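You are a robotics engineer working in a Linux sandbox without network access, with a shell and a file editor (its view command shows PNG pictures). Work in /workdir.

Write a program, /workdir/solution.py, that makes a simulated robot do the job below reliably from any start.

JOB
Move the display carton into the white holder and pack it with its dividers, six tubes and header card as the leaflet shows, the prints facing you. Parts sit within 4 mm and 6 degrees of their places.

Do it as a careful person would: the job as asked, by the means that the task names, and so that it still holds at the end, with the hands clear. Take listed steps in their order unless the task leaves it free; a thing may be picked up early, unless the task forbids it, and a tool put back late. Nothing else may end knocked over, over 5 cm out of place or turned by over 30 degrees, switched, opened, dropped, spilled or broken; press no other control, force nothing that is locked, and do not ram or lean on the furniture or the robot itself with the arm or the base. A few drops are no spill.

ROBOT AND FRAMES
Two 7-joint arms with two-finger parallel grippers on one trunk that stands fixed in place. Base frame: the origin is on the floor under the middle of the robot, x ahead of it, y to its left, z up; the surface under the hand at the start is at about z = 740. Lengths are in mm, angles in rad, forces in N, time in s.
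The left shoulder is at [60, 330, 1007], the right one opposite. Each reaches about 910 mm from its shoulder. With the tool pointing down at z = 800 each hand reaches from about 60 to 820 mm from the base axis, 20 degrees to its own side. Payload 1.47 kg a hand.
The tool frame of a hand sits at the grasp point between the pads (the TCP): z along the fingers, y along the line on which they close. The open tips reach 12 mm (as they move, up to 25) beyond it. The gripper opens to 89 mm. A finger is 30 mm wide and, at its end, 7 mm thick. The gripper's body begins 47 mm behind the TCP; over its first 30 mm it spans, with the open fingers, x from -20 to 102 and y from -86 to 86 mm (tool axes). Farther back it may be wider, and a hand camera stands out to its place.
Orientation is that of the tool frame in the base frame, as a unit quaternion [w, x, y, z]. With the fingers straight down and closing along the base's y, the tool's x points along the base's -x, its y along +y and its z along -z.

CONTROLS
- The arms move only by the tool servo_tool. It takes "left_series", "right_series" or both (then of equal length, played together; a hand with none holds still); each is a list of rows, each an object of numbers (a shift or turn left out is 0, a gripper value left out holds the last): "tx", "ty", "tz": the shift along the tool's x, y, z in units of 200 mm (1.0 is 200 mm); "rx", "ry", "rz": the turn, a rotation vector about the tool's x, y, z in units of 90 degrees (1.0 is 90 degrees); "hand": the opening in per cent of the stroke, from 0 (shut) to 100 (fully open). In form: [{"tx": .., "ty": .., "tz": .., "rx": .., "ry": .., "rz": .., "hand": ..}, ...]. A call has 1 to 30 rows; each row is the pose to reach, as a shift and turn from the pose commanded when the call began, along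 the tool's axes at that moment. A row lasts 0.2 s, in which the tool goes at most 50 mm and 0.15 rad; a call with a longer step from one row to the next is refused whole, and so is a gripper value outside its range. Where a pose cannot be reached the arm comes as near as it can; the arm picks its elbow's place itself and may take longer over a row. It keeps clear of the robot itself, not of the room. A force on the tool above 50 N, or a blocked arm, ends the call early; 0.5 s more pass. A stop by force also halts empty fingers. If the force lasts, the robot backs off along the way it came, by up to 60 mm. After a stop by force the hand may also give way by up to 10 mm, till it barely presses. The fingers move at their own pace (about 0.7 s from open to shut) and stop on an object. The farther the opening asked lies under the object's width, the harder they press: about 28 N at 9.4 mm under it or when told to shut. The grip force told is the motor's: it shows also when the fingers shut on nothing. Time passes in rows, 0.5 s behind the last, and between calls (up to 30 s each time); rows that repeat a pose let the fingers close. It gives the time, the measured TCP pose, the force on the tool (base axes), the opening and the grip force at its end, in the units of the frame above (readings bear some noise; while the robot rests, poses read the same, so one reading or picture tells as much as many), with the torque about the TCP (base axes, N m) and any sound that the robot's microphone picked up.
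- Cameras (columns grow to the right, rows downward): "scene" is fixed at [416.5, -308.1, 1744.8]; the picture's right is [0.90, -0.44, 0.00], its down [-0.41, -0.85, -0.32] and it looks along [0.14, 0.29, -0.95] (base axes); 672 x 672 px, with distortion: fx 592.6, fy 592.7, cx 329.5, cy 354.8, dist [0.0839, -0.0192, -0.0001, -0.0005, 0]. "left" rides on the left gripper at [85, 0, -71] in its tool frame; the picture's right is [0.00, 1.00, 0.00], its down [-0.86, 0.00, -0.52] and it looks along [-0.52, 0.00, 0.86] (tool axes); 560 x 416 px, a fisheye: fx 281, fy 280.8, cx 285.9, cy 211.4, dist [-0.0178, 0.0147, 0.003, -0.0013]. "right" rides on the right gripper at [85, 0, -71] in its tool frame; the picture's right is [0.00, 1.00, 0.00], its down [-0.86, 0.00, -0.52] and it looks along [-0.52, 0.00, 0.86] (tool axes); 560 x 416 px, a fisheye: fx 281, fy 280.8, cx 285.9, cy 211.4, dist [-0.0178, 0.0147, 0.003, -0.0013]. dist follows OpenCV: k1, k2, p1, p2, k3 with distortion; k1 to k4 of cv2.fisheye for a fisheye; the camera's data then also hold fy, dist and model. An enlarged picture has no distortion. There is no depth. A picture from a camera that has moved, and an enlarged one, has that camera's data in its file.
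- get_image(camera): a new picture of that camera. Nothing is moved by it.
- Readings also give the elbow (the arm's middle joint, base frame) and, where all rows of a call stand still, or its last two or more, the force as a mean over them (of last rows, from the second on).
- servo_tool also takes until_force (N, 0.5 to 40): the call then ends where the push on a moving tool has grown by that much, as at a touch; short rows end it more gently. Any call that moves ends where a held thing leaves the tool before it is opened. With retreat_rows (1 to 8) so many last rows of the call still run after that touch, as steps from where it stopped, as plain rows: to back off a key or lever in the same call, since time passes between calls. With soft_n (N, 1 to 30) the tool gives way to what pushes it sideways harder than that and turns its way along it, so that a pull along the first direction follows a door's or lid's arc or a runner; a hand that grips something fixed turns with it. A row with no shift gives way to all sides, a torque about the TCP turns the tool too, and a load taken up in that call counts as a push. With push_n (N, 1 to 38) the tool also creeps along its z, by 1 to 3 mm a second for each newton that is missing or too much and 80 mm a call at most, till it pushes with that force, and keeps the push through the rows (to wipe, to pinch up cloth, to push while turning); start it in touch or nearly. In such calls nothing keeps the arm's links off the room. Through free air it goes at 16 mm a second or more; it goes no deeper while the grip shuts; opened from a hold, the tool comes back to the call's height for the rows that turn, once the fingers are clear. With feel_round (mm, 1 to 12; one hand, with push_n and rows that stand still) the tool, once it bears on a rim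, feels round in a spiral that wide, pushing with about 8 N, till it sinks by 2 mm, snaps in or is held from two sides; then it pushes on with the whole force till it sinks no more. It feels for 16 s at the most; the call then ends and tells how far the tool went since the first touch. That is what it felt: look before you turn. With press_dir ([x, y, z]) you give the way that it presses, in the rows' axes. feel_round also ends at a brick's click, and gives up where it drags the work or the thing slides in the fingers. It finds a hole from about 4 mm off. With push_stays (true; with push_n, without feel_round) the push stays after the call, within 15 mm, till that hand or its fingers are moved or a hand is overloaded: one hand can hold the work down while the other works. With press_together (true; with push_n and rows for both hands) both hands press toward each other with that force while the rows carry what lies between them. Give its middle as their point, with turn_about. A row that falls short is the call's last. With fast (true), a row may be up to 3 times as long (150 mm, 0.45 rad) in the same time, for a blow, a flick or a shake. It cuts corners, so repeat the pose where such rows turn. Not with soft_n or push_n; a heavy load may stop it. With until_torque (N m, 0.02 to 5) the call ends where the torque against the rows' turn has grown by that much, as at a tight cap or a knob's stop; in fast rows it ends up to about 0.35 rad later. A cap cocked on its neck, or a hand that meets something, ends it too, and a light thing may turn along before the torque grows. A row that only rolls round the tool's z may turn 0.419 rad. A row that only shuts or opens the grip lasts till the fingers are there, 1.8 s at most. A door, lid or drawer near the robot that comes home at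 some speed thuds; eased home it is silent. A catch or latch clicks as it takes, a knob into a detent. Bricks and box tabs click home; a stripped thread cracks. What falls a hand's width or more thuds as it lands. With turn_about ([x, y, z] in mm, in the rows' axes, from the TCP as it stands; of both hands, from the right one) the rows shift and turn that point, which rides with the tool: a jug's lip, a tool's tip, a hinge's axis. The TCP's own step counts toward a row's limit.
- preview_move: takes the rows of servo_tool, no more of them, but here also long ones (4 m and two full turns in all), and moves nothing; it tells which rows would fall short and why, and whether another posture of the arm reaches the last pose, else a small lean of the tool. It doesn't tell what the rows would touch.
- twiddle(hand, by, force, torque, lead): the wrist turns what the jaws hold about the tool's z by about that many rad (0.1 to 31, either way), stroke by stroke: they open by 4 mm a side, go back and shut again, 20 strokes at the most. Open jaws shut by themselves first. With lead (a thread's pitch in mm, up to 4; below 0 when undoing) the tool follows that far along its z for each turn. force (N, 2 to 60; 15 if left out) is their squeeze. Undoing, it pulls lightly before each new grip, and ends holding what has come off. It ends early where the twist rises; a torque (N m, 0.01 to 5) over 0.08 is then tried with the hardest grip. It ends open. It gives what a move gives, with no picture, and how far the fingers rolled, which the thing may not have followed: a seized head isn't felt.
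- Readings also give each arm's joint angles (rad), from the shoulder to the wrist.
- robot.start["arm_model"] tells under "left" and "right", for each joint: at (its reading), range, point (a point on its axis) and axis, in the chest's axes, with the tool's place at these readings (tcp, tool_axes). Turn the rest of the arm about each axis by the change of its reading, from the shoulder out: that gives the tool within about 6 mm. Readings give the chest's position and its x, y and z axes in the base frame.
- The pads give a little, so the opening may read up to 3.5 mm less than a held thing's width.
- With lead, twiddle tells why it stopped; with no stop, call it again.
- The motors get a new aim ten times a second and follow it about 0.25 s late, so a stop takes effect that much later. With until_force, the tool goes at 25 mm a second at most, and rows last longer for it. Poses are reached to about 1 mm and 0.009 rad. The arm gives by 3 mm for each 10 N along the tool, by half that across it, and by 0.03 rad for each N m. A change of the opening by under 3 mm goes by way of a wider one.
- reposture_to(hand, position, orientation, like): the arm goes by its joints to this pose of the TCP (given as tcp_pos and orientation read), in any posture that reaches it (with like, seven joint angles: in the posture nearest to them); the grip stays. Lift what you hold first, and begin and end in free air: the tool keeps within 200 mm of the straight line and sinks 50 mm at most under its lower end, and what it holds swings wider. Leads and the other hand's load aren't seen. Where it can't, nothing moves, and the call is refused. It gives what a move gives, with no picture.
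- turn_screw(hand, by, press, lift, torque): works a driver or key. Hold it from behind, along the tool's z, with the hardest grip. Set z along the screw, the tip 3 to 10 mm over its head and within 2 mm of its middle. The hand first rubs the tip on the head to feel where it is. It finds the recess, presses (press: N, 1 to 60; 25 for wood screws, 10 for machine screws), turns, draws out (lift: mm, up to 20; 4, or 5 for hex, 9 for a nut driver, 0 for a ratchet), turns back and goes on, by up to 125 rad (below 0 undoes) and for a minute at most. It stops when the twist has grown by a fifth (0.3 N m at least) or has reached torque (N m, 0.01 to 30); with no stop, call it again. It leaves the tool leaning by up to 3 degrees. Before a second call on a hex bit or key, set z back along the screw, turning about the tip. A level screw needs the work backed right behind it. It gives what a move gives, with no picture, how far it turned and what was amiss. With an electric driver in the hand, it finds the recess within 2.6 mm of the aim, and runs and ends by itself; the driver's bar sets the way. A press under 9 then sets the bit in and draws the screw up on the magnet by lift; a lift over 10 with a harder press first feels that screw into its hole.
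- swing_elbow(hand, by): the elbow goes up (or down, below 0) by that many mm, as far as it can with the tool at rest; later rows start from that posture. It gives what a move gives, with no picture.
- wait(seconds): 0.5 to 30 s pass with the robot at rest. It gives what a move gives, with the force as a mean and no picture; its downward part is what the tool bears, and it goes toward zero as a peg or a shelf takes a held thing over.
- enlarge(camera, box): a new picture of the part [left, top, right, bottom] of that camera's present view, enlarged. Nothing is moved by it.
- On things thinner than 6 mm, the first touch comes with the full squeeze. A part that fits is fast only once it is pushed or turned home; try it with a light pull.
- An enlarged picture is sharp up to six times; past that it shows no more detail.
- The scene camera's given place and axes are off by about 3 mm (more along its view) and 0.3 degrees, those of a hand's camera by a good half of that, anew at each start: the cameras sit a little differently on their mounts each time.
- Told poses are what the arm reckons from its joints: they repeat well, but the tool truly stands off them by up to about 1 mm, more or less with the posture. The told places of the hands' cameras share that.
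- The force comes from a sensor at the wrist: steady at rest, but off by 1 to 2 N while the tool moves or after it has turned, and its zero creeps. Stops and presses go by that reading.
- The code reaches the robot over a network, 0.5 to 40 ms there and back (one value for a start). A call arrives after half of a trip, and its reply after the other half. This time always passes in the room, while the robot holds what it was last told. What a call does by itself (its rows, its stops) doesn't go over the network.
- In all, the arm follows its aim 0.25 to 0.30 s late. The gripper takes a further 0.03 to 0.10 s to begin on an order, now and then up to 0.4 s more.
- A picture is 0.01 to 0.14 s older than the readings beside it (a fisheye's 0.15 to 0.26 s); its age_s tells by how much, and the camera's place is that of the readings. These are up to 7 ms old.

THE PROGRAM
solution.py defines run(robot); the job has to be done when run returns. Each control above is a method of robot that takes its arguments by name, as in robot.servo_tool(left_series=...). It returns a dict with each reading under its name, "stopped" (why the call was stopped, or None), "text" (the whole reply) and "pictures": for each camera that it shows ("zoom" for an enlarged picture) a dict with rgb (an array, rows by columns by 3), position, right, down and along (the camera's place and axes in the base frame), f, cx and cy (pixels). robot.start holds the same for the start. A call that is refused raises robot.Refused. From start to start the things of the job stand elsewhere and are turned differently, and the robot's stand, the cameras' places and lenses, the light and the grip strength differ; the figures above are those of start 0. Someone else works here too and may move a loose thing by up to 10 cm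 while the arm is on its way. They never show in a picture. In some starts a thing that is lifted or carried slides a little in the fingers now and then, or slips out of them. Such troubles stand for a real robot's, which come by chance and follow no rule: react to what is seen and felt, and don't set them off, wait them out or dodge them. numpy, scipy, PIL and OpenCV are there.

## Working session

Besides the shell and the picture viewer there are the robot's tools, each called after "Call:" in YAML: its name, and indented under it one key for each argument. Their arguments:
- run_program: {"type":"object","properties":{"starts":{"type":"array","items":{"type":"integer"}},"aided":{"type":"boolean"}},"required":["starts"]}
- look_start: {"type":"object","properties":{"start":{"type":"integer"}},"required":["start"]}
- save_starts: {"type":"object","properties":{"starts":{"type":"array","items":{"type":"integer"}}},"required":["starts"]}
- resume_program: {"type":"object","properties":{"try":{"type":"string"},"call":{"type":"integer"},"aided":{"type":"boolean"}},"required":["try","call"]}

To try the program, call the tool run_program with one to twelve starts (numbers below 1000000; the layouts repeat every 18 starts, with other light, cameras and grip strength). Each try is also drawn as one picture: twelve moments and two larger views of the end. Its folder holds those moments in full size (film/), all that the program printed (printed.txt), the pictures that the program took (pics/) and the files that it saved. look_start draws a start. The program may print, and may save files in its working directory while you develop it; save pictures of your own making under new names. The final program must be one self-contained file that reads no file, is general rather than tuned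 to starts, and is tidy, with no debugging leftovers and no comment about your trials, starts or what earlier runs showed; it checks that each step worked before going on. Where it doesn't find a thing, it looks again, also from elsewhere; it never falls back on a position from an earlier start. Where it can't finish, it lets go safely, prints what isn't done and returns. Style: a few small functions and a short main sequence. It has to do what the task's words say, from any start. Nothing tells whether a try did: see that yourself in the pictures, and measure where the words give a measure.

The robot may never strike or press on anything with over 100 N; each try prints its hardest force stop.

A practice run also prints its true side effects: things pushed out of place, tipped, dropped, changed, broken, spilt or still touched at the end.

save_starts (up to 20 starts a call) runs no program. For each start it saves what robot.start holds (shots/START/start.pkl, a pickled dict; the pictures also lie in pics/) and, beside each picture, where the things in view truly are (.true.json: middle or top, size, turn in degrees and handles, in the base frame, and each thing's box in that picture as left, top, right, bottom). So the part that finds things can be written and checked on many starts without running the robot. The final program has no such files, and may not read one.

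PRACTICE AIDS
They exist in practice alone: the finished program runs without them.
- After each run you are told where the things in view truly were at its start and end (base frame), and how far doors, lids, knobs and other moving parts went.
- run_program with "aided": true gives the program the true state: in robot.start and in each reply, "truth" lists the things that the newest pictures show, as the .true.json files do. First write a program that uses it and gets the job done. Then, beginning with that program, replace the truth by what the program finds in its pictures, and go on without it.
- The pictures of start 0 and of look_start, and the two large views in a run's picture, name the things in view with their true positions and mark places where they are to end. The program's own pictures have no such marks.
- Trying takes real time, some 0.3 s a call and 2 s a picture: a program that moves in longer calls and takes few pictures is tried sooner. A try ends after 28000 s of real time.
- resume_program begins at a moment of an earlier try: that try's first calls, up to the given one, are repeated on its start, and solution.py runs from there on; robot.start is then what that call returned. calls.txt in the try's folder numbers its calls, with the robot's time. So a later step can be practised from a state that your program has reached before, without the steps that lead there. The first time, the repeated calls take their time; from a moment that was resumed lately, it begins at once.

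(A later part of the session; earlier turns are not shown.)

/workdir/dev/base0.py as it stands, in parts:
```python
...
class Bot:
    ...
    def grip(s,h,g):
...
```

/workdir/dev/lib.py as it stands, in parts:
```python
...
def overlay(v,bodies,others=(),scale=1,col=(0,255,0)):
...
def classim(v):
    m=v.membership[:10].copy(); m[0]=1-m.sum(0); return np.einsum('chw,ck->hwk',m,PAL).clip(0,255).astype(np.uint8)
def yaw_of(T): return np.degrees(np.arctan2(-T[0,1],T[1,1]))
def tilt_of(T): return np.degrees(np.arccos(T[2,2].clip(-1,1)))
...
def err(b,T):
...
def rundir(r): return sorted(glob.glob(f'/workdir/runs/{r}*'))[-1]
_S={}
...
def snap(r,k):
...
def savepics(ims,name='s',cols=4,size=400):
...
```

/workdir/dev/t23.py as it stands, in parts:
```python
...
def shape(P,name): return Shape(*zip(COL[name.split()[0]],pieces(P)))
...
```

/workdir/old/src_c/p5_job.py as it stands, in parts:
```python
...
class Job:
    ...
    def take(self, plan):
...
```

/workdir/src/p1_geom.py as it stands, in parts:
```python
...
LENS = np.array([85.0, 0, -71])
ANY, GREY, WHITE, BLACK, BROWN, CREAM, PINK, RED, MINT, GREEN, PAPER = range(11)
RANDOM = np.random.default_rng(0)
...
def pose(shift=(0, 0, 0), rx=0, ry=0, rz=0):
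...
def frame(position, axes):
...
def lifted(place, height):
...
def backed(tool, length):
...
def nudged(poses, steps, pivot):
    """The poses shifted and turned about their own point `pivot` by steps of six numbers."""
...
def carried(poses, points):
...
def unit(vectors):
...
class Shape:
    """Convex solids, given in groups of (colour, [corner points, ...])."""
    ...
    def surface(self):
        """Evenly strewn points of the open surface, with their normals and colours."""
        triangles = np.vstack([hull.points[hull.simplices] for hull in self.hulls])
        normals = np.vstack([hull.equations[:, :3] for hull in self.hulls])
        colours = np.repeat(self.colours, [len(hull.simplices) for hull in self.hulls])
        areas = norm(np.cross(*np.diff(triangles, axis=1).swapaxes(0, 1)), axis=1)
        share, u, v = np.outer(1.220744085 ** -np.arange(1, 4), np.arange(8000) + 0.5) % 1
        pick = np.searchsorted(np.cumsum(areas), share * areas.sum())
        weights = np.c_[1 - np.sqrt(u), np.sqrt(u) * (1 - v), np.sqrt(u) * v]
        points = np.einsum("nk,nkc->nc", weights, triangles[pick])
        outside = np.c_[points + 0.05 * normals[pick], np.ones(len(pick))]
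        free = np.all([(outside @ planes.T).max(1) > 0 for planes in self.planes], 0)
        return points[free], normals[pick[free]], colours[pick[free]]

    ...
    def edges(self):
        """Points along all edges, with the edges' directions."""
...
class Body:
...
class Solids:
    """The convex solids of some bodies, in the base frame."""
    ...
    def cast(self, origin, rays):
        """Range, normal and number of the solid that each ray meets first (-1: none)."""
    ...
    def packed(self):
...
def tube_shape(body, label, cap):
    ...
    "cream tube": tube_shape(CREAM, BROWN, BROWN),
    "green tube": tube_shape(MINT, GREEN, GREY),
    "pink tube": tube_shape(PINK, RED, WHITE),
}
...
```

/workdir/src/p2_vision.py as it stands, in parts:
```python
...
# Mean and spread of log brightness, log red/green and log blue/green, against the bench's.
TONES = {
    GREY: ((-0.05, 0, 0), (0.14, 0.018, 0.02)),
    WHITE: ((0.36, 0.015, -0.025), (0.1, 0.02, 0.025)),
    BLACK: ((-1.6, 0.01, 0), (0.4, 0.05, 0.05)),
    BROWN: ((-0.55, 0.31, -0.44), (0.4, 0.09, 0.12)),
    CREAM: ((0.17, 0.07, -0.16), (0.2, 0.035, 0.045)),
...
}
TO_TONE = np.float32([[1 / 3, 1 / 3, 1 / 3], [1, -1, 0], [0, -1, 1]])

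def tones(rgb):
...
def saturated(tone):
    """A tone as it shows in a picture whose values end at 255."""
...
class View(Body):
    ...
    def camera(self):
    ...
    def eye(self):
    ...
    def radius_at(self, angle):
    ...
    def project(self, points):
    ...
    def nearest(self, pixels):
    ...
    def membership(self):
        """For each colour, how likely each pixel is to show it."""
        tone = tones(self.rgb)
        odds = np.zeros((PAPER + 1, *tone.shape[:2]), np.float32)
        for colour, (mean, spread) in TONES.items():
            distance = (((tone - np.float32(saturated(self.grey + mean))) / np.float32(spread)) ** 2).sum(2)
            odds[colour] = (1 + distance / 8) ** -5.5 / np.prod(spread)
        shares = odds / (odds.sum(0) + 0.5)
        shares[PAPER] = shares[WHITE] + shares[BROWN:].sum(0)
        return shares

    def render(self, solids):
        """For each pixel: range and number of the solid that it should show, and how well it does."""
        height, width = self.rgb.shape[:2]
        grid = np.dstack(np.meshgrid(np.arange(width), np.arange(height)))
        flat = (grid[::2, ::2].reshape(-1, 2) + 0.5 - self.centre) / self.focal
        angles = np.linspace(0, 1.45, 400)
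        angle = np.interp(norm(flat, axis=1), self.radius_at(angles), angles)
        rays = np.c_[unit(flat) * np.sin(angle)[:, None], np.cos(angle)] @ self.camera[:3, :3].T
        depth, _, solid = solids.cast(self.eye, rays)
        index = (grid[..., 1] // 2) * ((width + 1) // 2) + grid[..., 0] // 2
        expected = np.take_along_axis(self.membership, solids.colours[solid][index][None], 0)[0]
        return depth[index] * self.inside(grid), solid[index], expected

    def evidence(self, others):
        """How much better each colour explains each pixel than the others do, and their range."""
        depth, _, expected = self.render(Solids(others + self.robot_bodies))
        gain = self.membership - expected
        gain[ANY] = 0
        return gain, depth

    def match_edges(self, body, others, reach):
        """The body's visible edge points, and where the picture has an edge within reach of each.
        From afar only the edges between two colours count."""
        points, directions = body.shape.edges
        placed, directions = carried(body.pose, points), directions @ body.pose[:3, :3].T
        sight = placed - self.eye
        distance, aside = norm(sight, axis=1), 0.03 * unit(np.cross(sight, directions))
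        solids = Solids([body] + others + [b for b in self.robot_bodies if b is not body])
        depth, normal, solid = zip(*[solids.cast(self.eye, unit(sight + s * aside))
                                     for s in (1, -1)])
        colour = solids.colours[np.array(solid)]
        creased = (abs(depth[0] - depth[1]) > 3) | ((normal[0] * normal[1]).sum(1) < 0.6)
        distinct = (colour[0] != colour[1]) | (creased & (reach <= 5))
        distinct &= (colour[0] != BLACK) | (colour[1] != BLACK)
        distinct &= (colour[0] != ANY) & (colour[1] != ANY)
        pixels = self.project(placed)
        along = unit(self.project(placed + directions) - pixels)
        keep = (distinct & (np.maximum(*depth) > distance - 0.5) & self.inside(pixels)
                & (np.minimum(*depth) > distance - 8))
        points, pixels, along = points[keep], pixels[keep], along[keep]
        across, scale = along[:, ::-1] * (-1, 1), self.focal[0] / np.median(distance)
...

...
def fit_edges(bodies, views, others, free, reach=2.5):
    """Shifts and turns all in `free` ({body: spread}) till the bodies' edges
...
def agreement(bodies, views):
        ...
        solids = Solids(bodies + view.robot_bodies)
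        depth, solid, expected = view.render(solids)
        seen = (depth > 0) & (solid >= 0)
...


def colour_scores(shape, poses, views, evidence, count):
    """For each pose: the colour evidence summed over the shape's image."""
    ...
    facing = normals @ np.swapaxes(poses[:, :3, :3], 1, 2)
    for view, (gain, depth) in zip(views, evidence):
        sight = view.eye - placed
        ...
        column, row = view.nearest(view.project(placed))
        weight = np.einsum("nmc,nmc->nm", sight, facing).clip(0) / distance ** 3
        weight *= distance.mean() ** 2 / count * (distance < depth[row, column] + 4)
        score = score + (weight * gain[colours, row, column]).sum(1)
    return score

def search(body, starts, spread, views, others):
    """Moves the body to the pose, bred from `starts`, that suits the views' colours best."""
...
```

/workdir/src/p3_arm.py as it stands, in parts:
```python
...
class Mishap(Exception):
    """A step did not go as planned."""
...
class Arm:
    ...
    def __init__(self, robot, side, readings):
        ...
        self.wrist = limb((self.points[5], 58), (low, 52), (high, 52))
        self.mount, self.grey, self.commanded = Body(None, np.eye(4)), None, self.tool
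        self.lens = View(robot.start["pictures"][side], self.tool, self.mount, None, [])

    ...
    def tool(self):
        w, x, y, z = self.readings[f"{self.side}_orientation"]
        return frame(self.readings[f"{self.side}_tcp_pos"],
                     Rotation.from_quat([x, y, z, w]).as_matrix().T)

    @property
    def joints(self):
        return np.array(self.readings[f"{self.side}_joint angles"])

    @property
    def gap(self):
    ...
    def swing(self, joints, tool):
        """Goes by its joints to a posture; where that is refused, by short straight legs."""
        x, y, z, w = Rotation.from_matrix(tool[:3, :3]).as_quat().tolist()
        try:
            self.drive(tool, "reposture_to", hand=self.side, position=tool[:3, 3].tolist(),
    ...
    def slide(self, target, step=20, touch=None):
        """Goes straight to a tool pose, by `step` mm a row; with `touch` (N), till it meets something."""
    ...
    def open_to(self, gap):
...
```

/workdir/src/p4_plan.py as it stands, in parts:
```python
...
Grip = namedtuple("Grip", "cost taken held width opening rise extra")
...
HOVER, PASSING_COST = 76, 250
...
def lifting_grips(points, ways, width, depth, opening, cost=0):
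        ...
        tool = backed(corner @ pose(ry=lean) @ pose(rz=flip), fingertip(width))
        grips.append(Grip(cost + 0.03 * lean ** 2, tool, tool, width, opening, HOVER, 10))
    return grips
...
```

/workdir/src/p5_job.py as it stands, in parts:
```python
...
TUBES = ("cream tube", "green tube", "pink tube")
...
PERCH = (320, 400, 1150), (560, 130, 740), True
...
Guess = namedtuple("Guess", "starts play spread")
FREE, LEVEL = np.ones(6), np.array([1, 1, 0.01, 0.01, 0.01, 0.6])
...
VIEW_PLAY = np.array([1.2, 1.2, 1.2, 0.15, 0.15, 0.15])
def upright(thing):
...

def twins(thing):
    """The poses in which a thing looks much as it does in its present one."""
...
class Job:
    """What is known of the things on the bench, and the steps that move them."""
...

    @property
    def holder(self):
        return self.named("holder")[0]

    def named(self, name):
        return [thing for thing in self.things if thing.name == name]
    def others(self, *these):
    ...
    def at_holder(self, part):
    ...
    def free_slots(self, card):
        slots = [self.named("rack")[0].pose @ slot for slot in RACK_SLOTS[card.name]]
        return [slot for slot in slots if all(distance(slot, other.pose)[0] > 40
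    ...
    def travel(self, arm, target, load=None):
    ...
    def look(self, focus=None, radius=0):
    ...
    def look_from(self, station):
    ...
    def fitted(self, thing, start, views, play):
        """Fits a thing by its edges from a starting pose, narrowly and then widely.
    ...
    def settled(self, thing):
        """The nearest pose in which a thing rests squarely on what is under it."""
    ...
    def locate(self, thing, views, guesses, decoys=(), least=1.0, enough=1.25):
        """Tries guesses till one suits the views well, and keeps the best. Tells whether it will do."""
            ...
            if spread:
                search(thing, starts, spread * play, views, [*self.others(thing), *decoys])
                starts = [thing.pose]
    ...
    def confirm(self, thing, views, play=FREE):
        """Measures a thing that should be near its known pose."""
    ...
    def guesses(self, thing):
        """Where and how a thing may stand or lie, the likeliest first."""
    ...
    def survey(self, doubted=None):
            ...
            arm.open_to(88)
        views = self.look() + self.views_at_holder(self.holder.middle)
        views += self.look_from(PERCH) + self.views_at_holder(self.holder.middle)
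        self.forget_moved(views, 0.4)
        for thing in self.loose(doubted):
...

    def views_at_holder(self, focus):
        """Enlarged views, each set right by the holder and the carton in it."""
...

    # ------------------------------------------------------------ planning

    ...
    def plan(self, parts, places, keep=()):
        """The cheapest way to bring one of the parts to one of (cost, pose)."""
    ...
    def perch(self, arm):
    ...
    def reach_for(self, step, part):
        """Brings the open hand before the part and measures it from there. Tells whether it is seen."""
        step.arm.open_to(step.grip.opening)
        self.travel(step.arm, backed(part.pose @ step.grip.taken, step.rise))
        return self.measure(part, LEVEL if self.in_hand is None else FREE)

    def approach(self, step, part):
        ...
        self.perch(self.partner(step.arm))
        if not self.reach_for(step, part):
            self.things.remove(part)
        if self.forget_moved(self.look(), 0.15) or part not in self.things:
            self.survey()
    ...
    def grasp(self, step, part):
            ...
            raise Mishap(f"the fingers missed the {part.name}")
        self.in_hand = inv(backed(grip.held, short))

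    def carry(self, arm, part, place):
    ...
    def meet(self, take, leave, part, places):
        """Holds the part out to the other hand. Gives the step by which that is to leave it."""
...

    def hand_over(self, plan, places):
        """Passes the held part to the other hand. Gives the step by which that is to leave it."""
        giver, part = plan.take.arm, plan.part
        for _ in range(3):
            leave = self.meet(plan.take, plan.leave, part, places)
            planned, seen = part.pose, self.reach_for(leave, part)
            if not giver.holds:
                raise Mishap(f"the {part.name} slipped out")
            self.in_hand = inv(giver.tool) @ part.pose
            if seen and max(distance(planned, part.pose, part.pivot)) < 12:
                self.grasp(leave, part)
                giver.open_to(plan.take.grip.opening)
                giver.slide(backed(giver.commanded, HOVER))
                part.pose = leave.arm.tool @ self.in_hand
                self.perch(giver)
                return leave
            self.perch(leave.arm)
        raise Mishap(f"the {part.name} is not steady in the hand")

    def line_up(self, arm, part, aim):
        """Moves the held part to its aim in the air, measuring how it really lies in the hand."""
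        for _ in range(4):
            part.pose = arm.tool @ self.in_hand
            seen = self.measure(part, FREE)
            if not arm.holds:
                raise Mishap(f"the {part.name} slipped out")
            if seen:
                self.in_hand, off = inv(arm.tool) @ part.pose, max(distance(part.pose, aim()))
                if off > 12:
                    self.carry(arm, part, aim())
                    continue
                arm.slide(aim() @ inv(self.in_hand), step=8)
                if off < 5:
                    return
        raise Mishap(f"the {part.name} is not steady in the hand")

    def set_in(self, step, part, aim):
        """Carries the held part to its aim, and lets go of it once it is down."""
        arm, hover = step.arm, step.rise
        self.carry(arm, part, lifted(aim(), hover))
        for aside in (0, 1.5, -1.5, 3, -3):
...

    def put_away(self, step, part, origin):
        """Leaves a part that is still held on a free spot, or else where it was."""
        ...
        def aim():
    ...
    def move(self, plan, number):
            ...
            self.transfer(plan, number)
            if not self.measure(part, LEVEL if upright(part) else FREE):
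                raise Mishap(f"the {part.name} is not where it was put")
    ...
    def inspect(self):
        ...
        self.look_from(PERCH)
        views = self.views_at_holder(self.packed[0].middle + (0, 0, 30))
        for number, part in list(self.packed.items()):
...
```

View /workdir/pics/s.png

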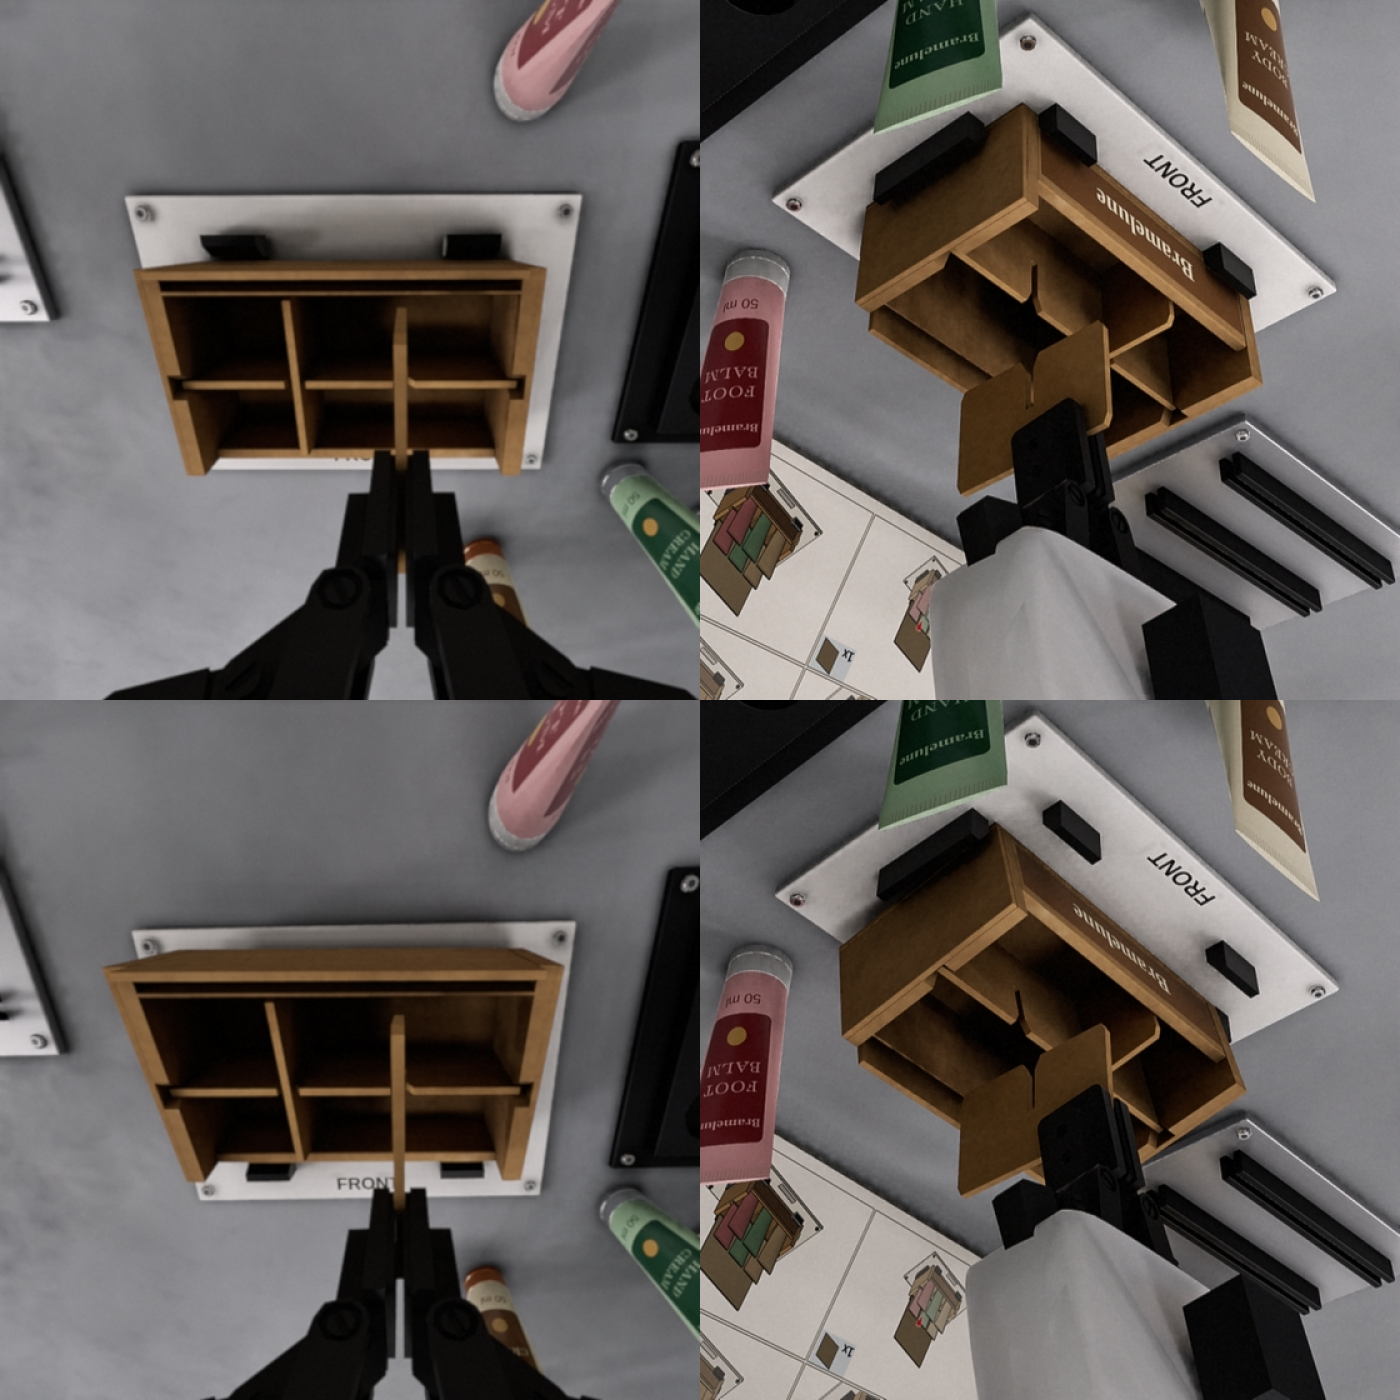

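```bash
cd /workdir/dev; export OMP_NUM_THREADS=1 OPENBLAS_NUM_THREADS=1; cat > t45.py <<'E'
exec(open('lib.py').read())
ims=[]
for r,k in eval(sys.argv[1]):
    job,b,V,s=snap(r,k); b.pose=s['after']
    for v in V[:2]: ims+=[overlay(v,[b]+job.named('rack'),job.others(b,*job.named('rack')))]
savepics(ims,cols=2,size=700)
E
python t45.py "[('014_start93',45)]"; grep -hE "see#" ../runs/019*/dbg.txt ../runs/012*/dbg.txt | grep -E "divider|header" | grep " ok " | python -c "
import sys,re,numpy as np
R=[]
for l in sys.stdin:
    m=re.search(r'\[(\d+) .*?see#\d+ (\w+) .*?\] \[(.*?)\].*ERR\[(.*?)\]',l)
    p=[float(x) for x in m.group(3).split()]; e=[float(x) for x in m.group(4).split()]
    if int(m.group(1))>30 and p[2]<748 and p[0]>640: R.append((m.group(2),*e))
for n in ('long','short','header'):
    A=np.array([r[1:] for r in R if r[0]==n]); print(n,len(A),A.std(0).round(1),abs(A).max(0))
"
```

```text
long 16 [0.6 0.9 0.2] [1.8 2.1 0.6]
short 32 [0.3 1.7 0.3] [1.  4.1 0.8]
header 18 [0.7 1.6 0.4] [2.  4.5 0.9]
```

View /workdir/pics/s.png

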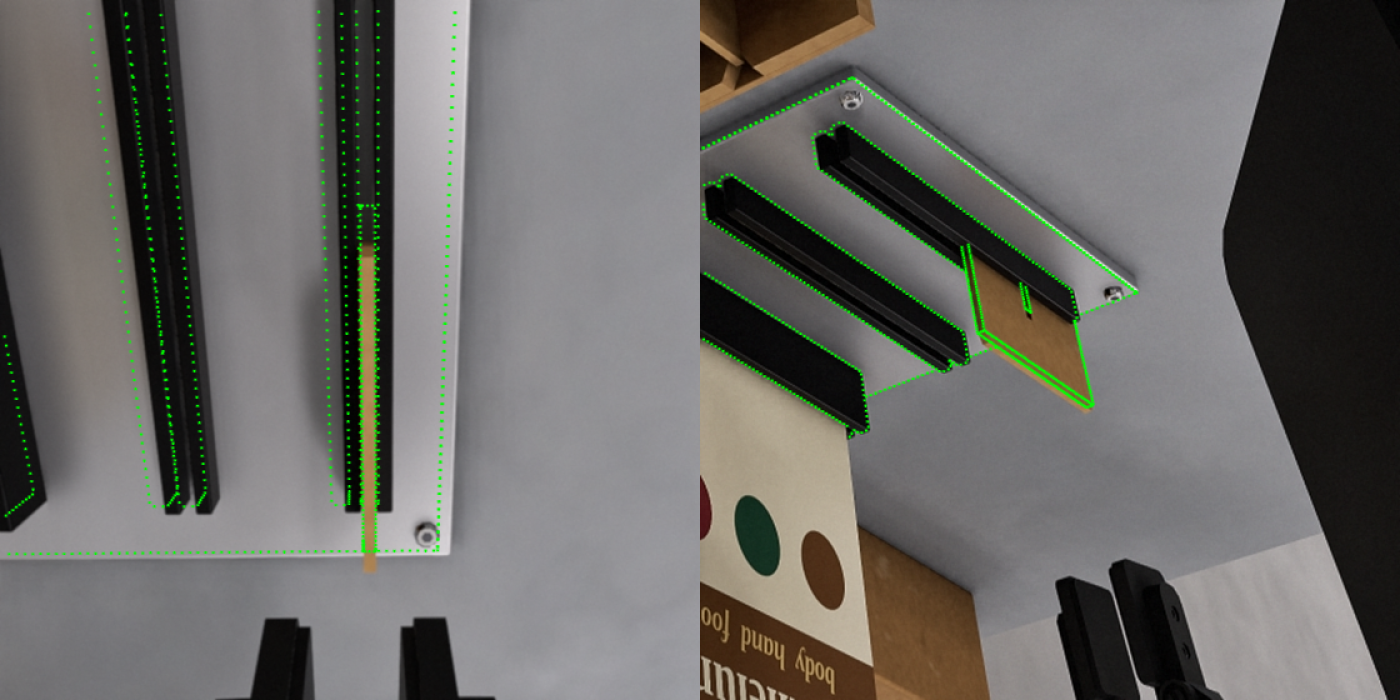

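```bash
cd /workdir; cp -r src old/src_f; python - <<'E'
def sub(p,pairs):
    s=open(p).read()
    for a,b in pairs:
        assert s.count(a)==1,(p,a,s.count(a))
        s=s.replace(a,b)
    open(p,'w').write(s)
sub('src/p1_geom.py',[
("GREEN, PAPER = range(11)","GREEN, PLAIN, PAPER = range(12)"),
('tube_shape(MINT, GREEN, GREY)','tube_shape(MINT, GREEN, PLAIN)'),
('tube_shape(PINK, RED, WHITE)','tube_shape(PINK, RED, PLAIN)'),
])
s=open('src/p2_vision.py').read()
old=s[s.index('TONES = {'):s.index('TO_TONE =')]
sub('src/p2_vision.py',[
(old,'''TONES = [
    (GREY, (-0.05, 0, 0), (0.14, 0.018, 0.02)),
    (WHITE, (0.36, 0.015, -0.025), (0.1, 0.02, 0.025)),
    (BLACK, (-1.6, 0.01, 0), (0.4, 0.05, 0.05)),
    (BROWN, (-0.55, 0.31, -0.44), (0.4, 0.09, 0.12)),
    (BROWN, (-1.9, 0.4, -0.33), (0.25, 0.11, 0.14)),
    (CREAM, (0.17, 0.07, -0.16), (0.2, 0.035, 0.045)),
    (PINK, (0.05, 0.26, -0.02), (0.22, 0.08, 0.035)),
    (RED, (-0.63, 0.7, 0.01), (0.3, 0.2, 0.07)),
    (MINT, (0.04, -0.13, -0.17), (0.22, 0.045, 0.045)),
    (GREEN, (-0.76, -0.4, -0.27), (0.3, 0.17, 0.08)),
]
'''),
('''        for colour, (mean, spread) in TONES.items():
            distance = (((tone - np.float32(saturated(self.grey + mean))) / np.float32(spread)) ** 2).sum(2)
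            odds[colour] = (1 + distance / 8) ** -5.5 / np.prod(spread)
''','''        for colour, mean, spread in TONES:
            off = (tone - np.float32(saturated(self.grey + mean))) / np.float32(spread)
            odds[colour] += (1 + (off ** 2).sum(2) / 8) ** -5.5 / np.prod(spread)
'''),
('''        shares[PAPER] = shares[WHITE] + shares[BROWN:].sum(0)
''','''        shares[PAPER] = shares[WHITE] + shares[BROWN:].sum(0)
        shares[PLAIN] = shares[GREY] + shares[WHITE] + shares[BLACK]
'''),
('''        gain[ANY] = 0
''','''        gain[ANY], gain[PLAIN] = 0, np.minimum(gain[PLAIN], 0)
'''),
])
sub('src/p3_arm.py',[
('''        self.mount, self.grey, self.commanded = Body(None, np.eye(4)), None, self.tool
''','''        self.mount, self.error, self.grey = Body(None, np.eye(4)), np.eye(4), None
        self.commanded = self.tool
'''),
('''        w, x, y, z = self.readings[f"{self.side}_orientation"]
        return frame(self.readings[f"{self.side}_tcp_pos"],
                     Rotation.from_quat([x, y, z, w]).as_matrix().T)
''','''        w, x, y, z = self.readings[f"{self.side}_orientation"]
        return self.error @ frame(self.readings[f"{self.side}_tcp_pos"],
                                  Rotation.from_quat([x, y, z, w]).as_matrix().T)

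    def set_right(self, tool):
        """Takes this for the tool's true pose, till the arm next swings."""
        change = tool @ inv(self.tool)
        self.error, self.commanded = change @ self.error, change @ self.commanded
'''),
('''        x, y, z, w = Rotation.from_matrix(tool[:3, :3]).as_quat().tolist()
        try:''','''        self.set_right(inv(self.error) @ self.tool)
        x, y, z, w = Rotation.from_matrix(tool[:3, :3]).as_quat().tolist()
        try:'''),
])
sub('src/p4_plan.py',[
('''grips.append(Grip(cost + 0.03 * lean ** 2, tool, tool, width, opening, HOVER, 10))''',
 '''grips.append(Grip(cost + 0.03 * lean ** 2, tool, backed(tool, -10), width, opening, HOVER, 10))'''),
])
s=open('src/p5_job.py').read()
old=s[s.index('    def views_at_holder(self, focus):'):s.index('    # ------------------------------------------------------------ planning')]
old2=s[s.index('    def hand_over(self'):s.index('    def put_away(')]
sub('src/p5_job.py',[
('''def twins(thing):''','''def slipped(part, tool, count):
    """Poses that a part may take by sliding and pivoting between the pads of a tool."""
    shifts = RANDOM.normal(size=(count, 3)) * (8, 0, 8) @ tool[:3, :3].T
    shifts[:, 2] -= RANDOM.exponential(12, count)
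    steps = np.c_[shifts, np.outer(RANDOM.normal(size=count) * 20, tool[:3, 1])]
    return nudged(part.pose, steps, (inv(part.pose) @ tool)[:3, 3])


def twins(thing):'''),
('''    def named(self, name):''','''    @property
    def rack(self):
        return self.named("rack")[0]

    def named(self, name):'''),
('''slots = [self.named("rack")[0].pose @ slot''','''slots = [self.rack.pose @ slot'''),
(old,'''    def views_at(self, fixture, focus, radius=140):
        """Enlarged views, each set right by a fixture and by the carton, if that is in it."""
        views, carton = self.look(focus, radius), self.packed.get(0)
        for view in views:
            fit_edges([fixture], [view], self.others(fixture), {view: VIEW_PLAY}, 6)
        if carton and fixture is self.holder:
            before = carton.pose
            fit_edges([carton, fixture], views, self.others(carton, fixture),
                      {carton: LEVEL, **{view: VIEW_PLAY / 2 for view in views}})
            for inside in set(self.packed.values()) - {carton}:
                inside.pose = carton.pose @ inv(before) @ inside.pose
        for arm, view in product(self.arms, views):
            if view.mount is arm.mount:
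                arm.set_right(view.pose)
        return views

    def views_of(self, part):
        if self.at_holder(part):
            return self.views_at(self.holder, (part.middle + self.holder.middle) / 2)
        if norm((part.middle - self.rack.middle)[:2]) < 100:
            return self.views_at(self.rack, (part.middle + self.rack.middle) / 2, 130)
        return self.look(part.middle, part.shape.radius + 30)

    def measure(self, part):
        """Measures a part at rest in new, enlarged views. Tells whether it is near its known pose."""
        square = distance(part.pose, self.settled(part), part.pivot)[1] < 3
        return self.confirm(part, self.views_of(part), LEVEL if square else FREE)

    def measure_held(self, arm, part):
        """Measures how a part really lies in a hand. Tells whether it is seen."""
        part.pose = arm.tool @ self.in_hand
        views = self.views_of(part)
        if not arm.holds:
            raise Mishap(f"the {part.name} slipped out")
        part.pose = arm.tool @ self.in_hand
        seen = self.locate(part, views, [Guess([part.pose], FREE, 0),
                                         Guess(slipped(part, arm.tool, 5000), FREE, 4)])
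        self.in_hand = inv(arm.tool) @ part.pose if seen else self.in_hand
        part.pose = arm.tool @ self.in_hand
        return seen

'''),
('''        views = self.look() + self.views_at_holder(self.holder.middle)
        views += self.look_from(PERCH) + self.views_at_holder(self.holder.middle)
''','''        views = self.look() + self.views_at(self.holder, self.holder.middle)
        views += self.look_from(PERCH) + self.views_at(self.holder, self.holder.middle)
'''),
('''        """Brings the open hand before the part and measures it from there. Tells whether it is seen."""
        step.arm.open_to(step.grip.opening)
        self.travel(step.arm, backed(part.pose @ step.grip.taken, step.rise))
        return self.measure(part, LEVEL if self.in_hand is None else FREE)
''','''        step.arm.open_to(step.grip.opening)
        self.travel(step.arm, backed(part.pose @ step.grip.taken, step.rise))
'''),
('''        if not self.reach_for(step, part):
''','''        self.reach_for(step, part)
        if not self.measure(part):
'''),
('''self.in_hand = inv(backed(grip.held, short))''','''self.in_hand = inv(backed(grip.held, short + grip.extra))'''),
(old2,'''    def hand_over(self, plan, places):
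        """Passes the held part to the other hand. Gives the step by which that is to leave it."""
        giver, part = plan.take.arm, plan.part
        for _ in range(3):
            leave, planned = self.meet(plan.take, plan.leave, part, places), part.pose
            self.reach_for(leave, part)
            if self.measure_held(giver, part) and max(distance(planned, part.pose, part.pivot)) < 12:
                self.grasp(leave, part)
                giver.open_to(plan.take.grip.opening)
                giver.slide(backed(giver.commanded, HOVER))
                part.pose = leave.arm.tool @ self.in_hand
                self.perch(giver)
                return leave
            self.perch(leave.arm)
        raise Mishap(f"the {part.name} is not steady in the hand")

    def line_up(self, arm, part, aim):
        """Moves the held part to its aim in the air, measuring how it really lies in the hand."""
        for _ in range(4):
            if self.measure_held(arm, part):
                off = max(distance(part.pose, aim()))
                if off > 12:
                    self.carry(arm, part, aim())
                    continue
                arm.slide(aim() @ inv(self.in_hand), step=8)
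                if off < 5:
                    return
        raise Mishap(f"the {part.name} is not steady in the hand")

    def set_in(self, step, part, aim):
        """Carries the held part to its aim, and lets go of it once it is down or well in its slot."""
        arm, hover = step.arm, step.rise
        self.carry(arm, part, lifted(aim(), hover))
        slack = 20 if self.packed and self.at_holder(part) else 5
        for aside in (0, 1, -1):
            self.line_up(arm, part, lambda: lifted(aim() @ pose((aside, aside, 0)), hover))
            above = arm.commanded
            arm.slide(lifted(above, -hover - 1), step=2.5, touch=5 if part.name in TUBES else 8)
            down = arm.holds and (arm.tool @ self.in_hand - aim())[2, 3] < slack
            if down:
                arm.open_to(step.grip.opening)
            arm.slide(above, step=8)
            part.pose = aim() if down else arm.tool @ self.in_hand
            if down:
                self.in_hand = None
                return
        raise Mishap(f"the {part.name} does not go in")

'''),
('''if not self.measure(part, LEVEL if upright(part) else FREE):''','''if not self.measure(part):'''),
('''self.views_at_holder(self.packed[0].middle + (0, 0, 30))''','''self.views_at(self.holder, self.packed[0].middle + (0, 0, 30))'''),
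])
E
cd dev; export OMP_NUM_THREADS=1 OPENBLAS_NUM_THREADS=1; sed -i 's/m=v.membership\[:10\].copy()/m=v.membership[:10].copy()/' lib.py; cat > t46.py <<'E'
exec(open('lib.py').read())
for r,k in [('019_start176',66),('019_start173',68),('019_start178',36),('019_start176',69),('019_start166',65),('014_start93',53)]:
    job,b,V,s=snap(r,k); Q=[]
    def q(th,*a):
        x=Job.fitted(job,th,*a); Q.append(round(float(x[0]),2)); return x
    job.fitted=q
    v=min(V,key=lambda v:norm(v.pose[:3,3]-b.middle))
    ok=job.locate(b,V,[Guess([b.pose],FREE,0),Guess(slipped(b,v.pose,5000),FREE,4)]); print(r,k,ok,Q,err(b,s['truth']))
job,b,V,s=snap('014_start93',45); rack=job.rack
for v in V:
    v.pose=v.tool0; fit_edges([rack],[v],job.others(rack),{v:VIEW_PLAY},6); print((v.pose-v.tool0)[:3,3])
job.confirm(b,V,LEVEL); print(b.pose[:3,3], (V[0].tool0@inv(V[0].pose)@b.pose)[:3,3])
E
python t46.py
```

```text
019_start176 66 True [0.89, 1.38] [1,0,-0]
019_start173 68 True [1.2, 1.41] [3,-0,0]
019_start178 36 False [0.92, 0.92, 0.68, 0.7] [22,-175,-2]
019_start176 69 True [1.44] [0,0,-0]
019_start166 65 True [1.41] [1,-0,0]
014_start93 53 True [1.09, 1.7, 1.62] [4,-0,-0]
[ 3.73 -1.62 -0.44]
[-0.49 -0.41 -0.55]
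[651.6  216.49 746.36] [647.72 218.15 746.79]
```

```bash
cd /workdir/dev; export OMP_NUM_THREADS=1 OPENBLAS_NUM_THREADS=1; cat > t47.py <<'E'
exec(open('lib.py').read())
job,b,V,s=snap('019_start178',36); v=min(V,key=lambda v:norm(v.pose[:3,3]-b.middle)); p0=b.pose; ims=[]
ev=[w.evidence(job.others(b)) for w in V]
for rep in range(3):
    b.pose=p0; search(b,slipped(b,v.pose,5000),4*FREE,V,job.others(b)); print('search',b.middle,tilt_of(b.pose),colour_scores(b.shape,b.pose[None],V,ev,2500))
ims+=[overlay(w,[b],job.others(b)) for w in V]
T=_S[rundir('019_start178')][37]['after']@pose(rz=180); b.pose=T; print('true~',b.middle,tilt_of(T),colour_scores(b.shape,T[None],V,ev,2500))
print(job.fitted(b,T,V,FREE)[0],b.middle,tilt_of(b.pose),colour_scores(b.shape,b.pose[None],V,ev,2500))
ims+=[overlay(w,[b],job.others(b)) for w in V]
savepics(ims,cols=4,size=400)
E
python t47.py
```

```text
search [ 609.21 -108.29  895.15] 63.04943951068205 [2.32]
search [ 611.11 -100.15  893.34] 60.05886630921981 [0.27]
search [ 610.05 -114.15  892.82] 67.06127714862066 [1.59]
true~ [608.29 -92.68 821.47] 5.852980811766892 [0.43]
1.839726495375741 [608.16 -92.92 821.84] 5.684615087592925 [0.43]
```

View /workdir/pics/s.png

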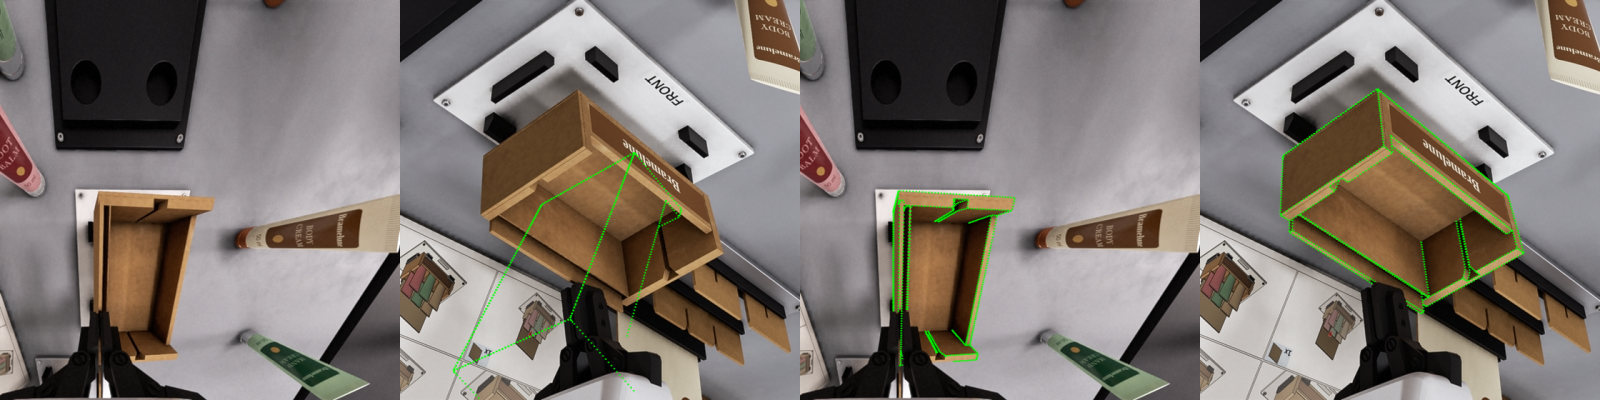

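```bash
cd /workdir; python - <<'E'
p='src/p2_vision.py'; s=open(p).read()
a='''        weight = np.einsum("nmc,nmc->nm", sight, facing).clip(0) / distance ** 3
        weight *= distance.mean() ** 2 / count * (distance < depth[row, column] + 4)
'''
b='''        weight = np.einsum("nmc,nmc->nm", sight, facing).clip(0) / distance / count
        weight *= np.minimum(distance.mean() / distance, 1.25) ** 2 * (distance < depth[row, column] + 4)
'''
assert a in s; open(p,'w').write(s.replace(a,b))
E
cd dev; export OMP_NUM_THREADS=1 OPENBLAS_NUM_THREADS=1; python t47.py; cat > t48.py <<'E'
exec(open('lib.py').read())
for r,k,how in eval(sys.argv[1]):
  for rep in range(int(sys.argv[2]) if len(sys.argv)>2 else 1):
    job,b,V,s=snap(r,k); Q=[]; t0=time.time()
    def q(th,*a):
        x=Job.fitted(job,th,*a); Q.append(round(float(x[0]),2)); return x
    job.fitted=q
    ok=job.confirm(b,V) if how=='c' else job.locate(b,V,job.guesses(b),enough=1.45); print(r,k,b.name,len(V),ok,Q,err(b,s['truth']),round(time.time()-t0),flush=True)
E
grep -E "see#3[6-9].*carton" ../runs/013_start56/dbg.txt | cut -c1-170; python t48.py "[('013_start56',38,'g'),('019_start178',43,'c'),('019_start178',36,'c')]"
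```

```text
search [610.41 -93.02 832.43] 23.363379784441534 [0.42]
search [603.54 -96.75 828.67] 21.50278261057973 [0.42]
search [607.31 -94.2  824.3 ] 14.375683198596226 [0.44]
true~ [608.29 -92.68 821.47] 5.852980811766892 [0.43]
1.839726495375741 [608.16 -92.92 821.84] 5.684615087592925 [0.43]
[76 166s]    see#36 carton ok [1.66, 1.37, 1.26, 1.38] [414.3 279.9 739.9] y-72.0 t0.1 moved 893.0/72.0 ERR[ 0.3  1.  -0.1] y0.0 t0.1
[82 186s]    see#37 carton ok [1.52, 1.1] [414.  279.6 739.9] y-72.0 t0.1 moved 0.4/0.0 ERR[ 0.   0.7 -0.1] y0.0 t0.1
[109 225s]    see#38 carton ok [1.28, 1.21, 1.3, 1.25, 1.31, 1.33] [567.3 -26.6 740. ] y136.5 t0.0 moved 932.8/136.5 ERR[  9.3 -10.6 -12. ] y179.5 t-17.0
[116 250s]    see#39 carton ok [1.19, 1.21, 1.01, 0.97, 0.96, 0.92] [566.6 -24.4 740. ] y-43.3 t0.0 moved 2.3/179.9 ERR[  8.6  -8.4 -12. ] y-0.3 t-17.0
013_start56 38 carton 4 True [1.27, 1.25, 1.27, 1.34, 1.33, 1.35] [4,-1,-11] 10
019_start178 43 carton 2 False [0.7, 0.73, 1.03, 1.08, 1.15, 1.1] [17,-177,57] 6
019_start178 36 carton 2 True [0.92, 0.92, 1.18, 1.32, 1.22, 1.32] [2,180,0] 6
```

```bash
cd /workdir; cat > dev/ed.py <<'E'
def sub(p,pairs):
    p='/workdir/'+p; s=open(p).read()
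    for a,b in pairs:
        if isinstance(a,tuple):
            assert s.count(a[0])==1,(p,a[0],s.count(a[0])); i=s.index(a[0]); j=s.index(a[1],i) if a[1] else len(s); s=s[:i]+b+s[j:]
        else:
            assert s.count(a)==1,(p,a,s.count(a)); s=s.replace(a,b)
    open(p,'w').write(s)
E
cd dev; python - <<'E'
from ed import sub
sub('src/p1_geom.py',[
('''        """Evenly strewn points of the open surface, with their normals and colours."""
''','''        """Evenly strewn points of the outer surface, with their normals and colours."""
        if len(self.colours) > 1 and len(set(self.colours)) == 1:
            return Shape((self.colours[0], [np.vstack(self.corners)])).surface
'''),
])
sub('src/p2_vision.py',[
(('    def render(self, solids):','    def match_edges('),'''    def render(self, solids):
        """For each pixel: range, normal and number of the solid that it should show,
        and how well it does."""
        height, width = self.rgb.shape[:2]
        grid = np.dstack(np.meshgrid(np.arange(width), np.arange(height)))
        flat = (grid[::2, ::2].reshape(-1, 2) + 0.5 - self.centre) / self.focal
        angles = np.linspace(0, 1.45, 400)
        angle = np.interp(norm(flat, axis=1), self.radius_at(angles), angles)
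        rays = np.c_[unit(flat) * np.sin(angle)[:, None], np.cos(angle)] @ self.camera[:3, :3].T
        index = (grid[..., 1] // 2) * ((width + 1) // 2) + grid[..., 0] // 2
        depth, normal, solid = (array[index] for array in solids.cast(self.eye, rays))
        expected = np.take_along_axis(self.membership, solids.colours[solid][None], 0)[0]
        return depth * self.inside(grid), normal, solid, expected

    def stray_edges(self, known, scale):
        """For each direction: how much each pixel suggests an edge that is not a known one."""
        light = tones(self.rgb)[..., 0]
        dx, dy = (cv2.Sobel(light, cv2.CV_32F, *order) for order in ((1, 0), (0, 1)))
        known = cv2.distanceTransform(np.uint8(~known), cv2.DIST_L2, 3) < 1 + scale
        stray = (cv2.Canny(np.int16(100 * dx), np.int16(100 * dy), 12, 28, None, True) > 0) & ~known
        heading = np.arctan2(dx, -dy)
        gaps = [cv2.distanceTransform(np.uint8(~(stray & (abs(np.sin(heading - aim)) < 0.3))),
                                      cv2.DIST_L2, 3) for aim in np.arange(8) * np.pi / 8]
        nearness = 1 / (1 + np.array(gaps) / (2.5 * scale))
        return (nearness - nearness.mean(0) - 0.08) * ~known

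    def evidence(self, others, focus):
        """How much better each colour explains each pixel than the others do, their range,
        and the edges that they leave unexplained."""
        solids = Solids(others + self.robot_bodies)
        depth, normal, solid, expected = self.render(solids)
        gain = self.membership - expected
        gain[ANY], gain[PLAIN] = 0, np.minimum(gain[PLAIN], 0)
        scale = self.focal[0] / norm(focus - self.eye)
        look = np.dstack([normal, solids.colours[solid], depth * scale / 25]).astype(np.float32)
        known = cv2.morphologyEx(look, cv2.MORPH_GRADIENT, np.ones((2, 2))).max(2) > 0.5
        return gain, depth, self.stray_edges(known, scale)

'''),
('depth, solid, expected = view.render(solids)','depth, _, solid, expected = view.render(solids)'),
('    for view, (gain, depth) in zip(views, evidence):','    for view, (gain, depth, _) in zip(views, evidence):'),
(('def search(body',None),'''def edge_scores(shape, poses, views, evidence, count):
    """For each pose: how well the shape's edges lie on those that nothing else explains."""
    pick = np.linspace(0, len(shape.edges[0]) - 1, count).astype(int)
    points, directions = (array[pick] for array in shape.edges)
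    placed, ahead, score = carried(poses, points), carried(poses, points + directions), 0
    for view, (_, depth, stray) in zip(views, evidence):
        pixels = view.project(placed)
        along, (column, row) = view.project(ahead) - pixels, view.nearest(pixels)
        heading = np.rint(np.arctan2(along[..., 1], along[..., 0]) * 8 / np.pi).astype(int) % 8
        visible = norm(placed - view.eye, axis=2) < depth[row, column] + 2
        score = score + (stray[heading, row, column] * visible).mean(1)
    return score


def search(body, starts, spread, views, others, by_edges):
    """Moves the body to the pose, bred from `starts`, that suits the views best."""
    def scores(count):
        score = colour_scores(body.shape, poses, views, evidence, count)
        return score + (by_edges and EW * edge_scores(body.shape, poses, views, evidence, count // 2))

    poses = np.array(starts)
    evidence = [view.evidence(others, poses[:, :3, 3].mean(0)) for view in views]
    rounds = [(60, 200, 1), (100, 80, 0.7), (200, 40, 0.5), (300, 16, 0.3), (600, 8, 0.18),
              (1200, 4, 0.1), (1600, 2, 0.06)]
    for count, keep, share in rounds:
        best = poses[np.argsort(-scores(count))]
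        cells = np.round(np.c_[carried(best, body.pivot[None])[:, 0] / (spread[0] * share),
                               best[:, :3, 2]])
        best = best[np.sort(np.unique(cells, axis=0, return_index=True)[1])[:keep]]
        parents = best[np.arange(150000 // count) % len(best)]
        steps = RANDOM.normal(size=(len(parents), 6)) * spread * share
        poses = np.vstack([best, nudged(parents, steps * (RANDOM.random(steps.shape) < 0.7),
                                        body.pivot)])
    body.pose = poses[scores(2500).argmax()]
EW = 1.0
'''),
])
sub('src/p5_job.py',[('[*self.others(thing), *decoys])','[*self.others(thing), *decoys], play is FREE)')])
E
cat > t49.py <<'E'
exec(open('lib.py').read())
ims=[]
for r,k in eval(sys.argv[1]):
    job,b,V,s=snap(r,k)
    for v in [v for v in V if v.bend is None][:4] or V:
        g,d,st=v.evidence(job.others(b),job.holder.middle); m=st.max(0)
        ims+=[v.rgb,np.dstack([(m*400).clip(0,255),(g[BROWN]*255).clip(0,255),(m==0)*90]).astype(np.uint8)]
savepics(ims,cols=4,size=400)
E
export OMP_NUM_THREADS=1 OPENBLAS_NUM_THREADS=1; python t49.py "[('014_start99',48)]"
```

```text
(no output)
```

View /workdir/pics/s.png

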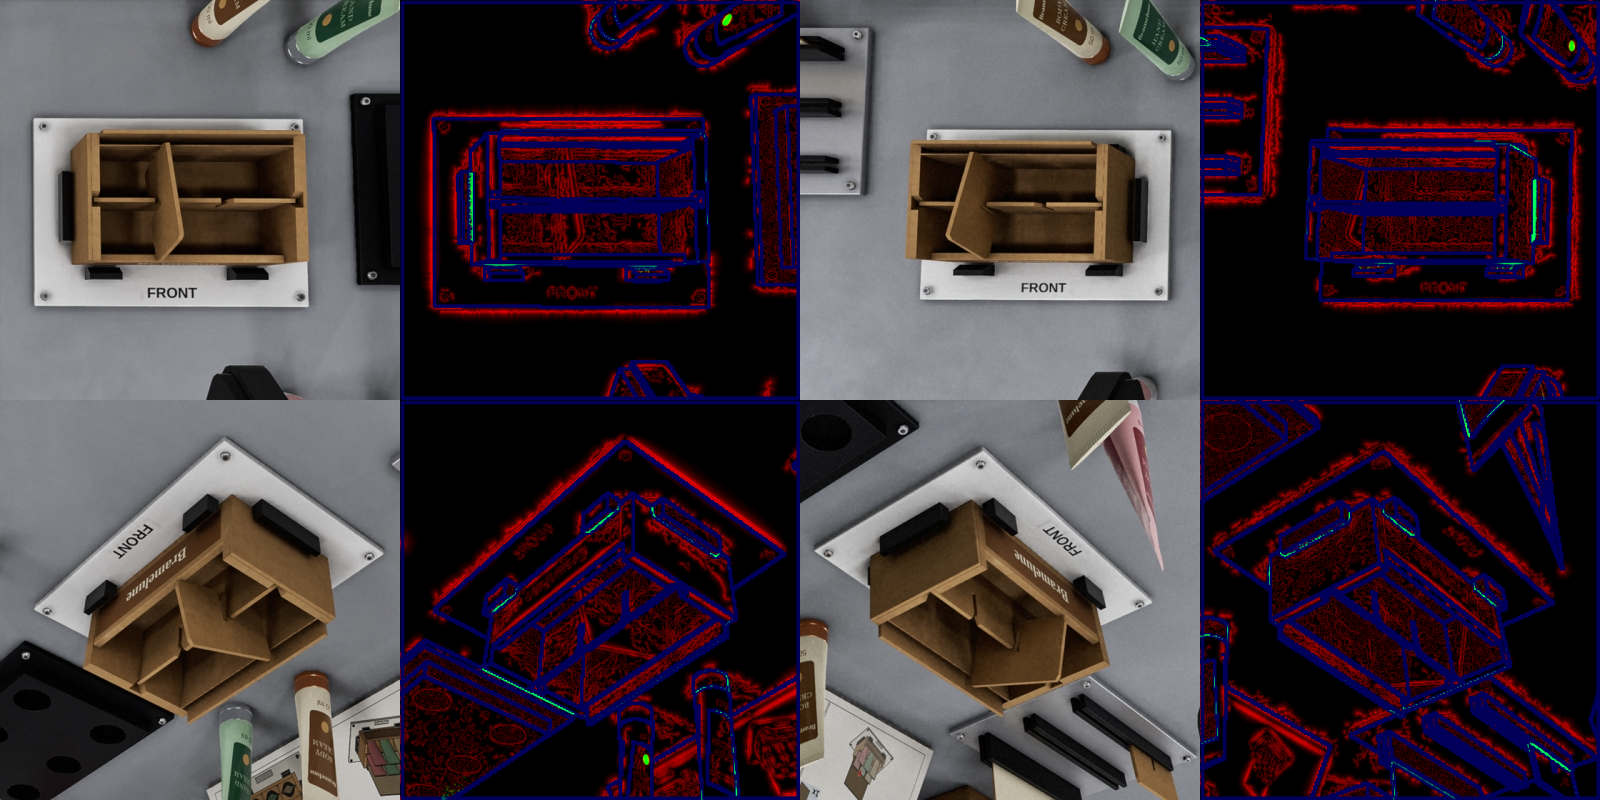

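```bash
cd /workdir/dev; python - <<'E'
from ed import sub
sub('src/p2_vision.py',[
('''        light = tones(self.rgb)[..., 0]
        dx, dy = (cv2.Sobel(light, cv2.CV_32F, *order) for order in ((1, 0), (0, 1)))
''','''        light = self.rgb.max(2) * np.exp(5 - self.grey[0])
        sharp = cv2.GaussianBlur(light, (0, 0), 1) - cv2.GaussianBlur(light, (0, 0), 4)
        dx, dy = (cv2.Sobel(sharp, -1, *order) for order in ((1, 0), (0, 1)))
'''),
('''(cv2.Canny(np.int16(100 * dx), np.int16(100 * dy), 12, 28, None, True) > 0) & ~known
''','''(cv2.Canny(np.int16(10 * dx), np.int16(10 * dy), 80, 170, None, True) > 0) & ~known
        stray &= dx * cv2.Sobel(light - sharp, -1, 1, 0) + dy * cv2.Sobel(light - sharp, -1, 0, 1) > -0.1 * (dx * dx + dy * dy)
'''),
])
E
export OMP_NUM_THREADS=1 OPENBLAS_NUM_THREADS=1; python t49.py "[('014_start99',48)]"
```

```text
(no output)
```

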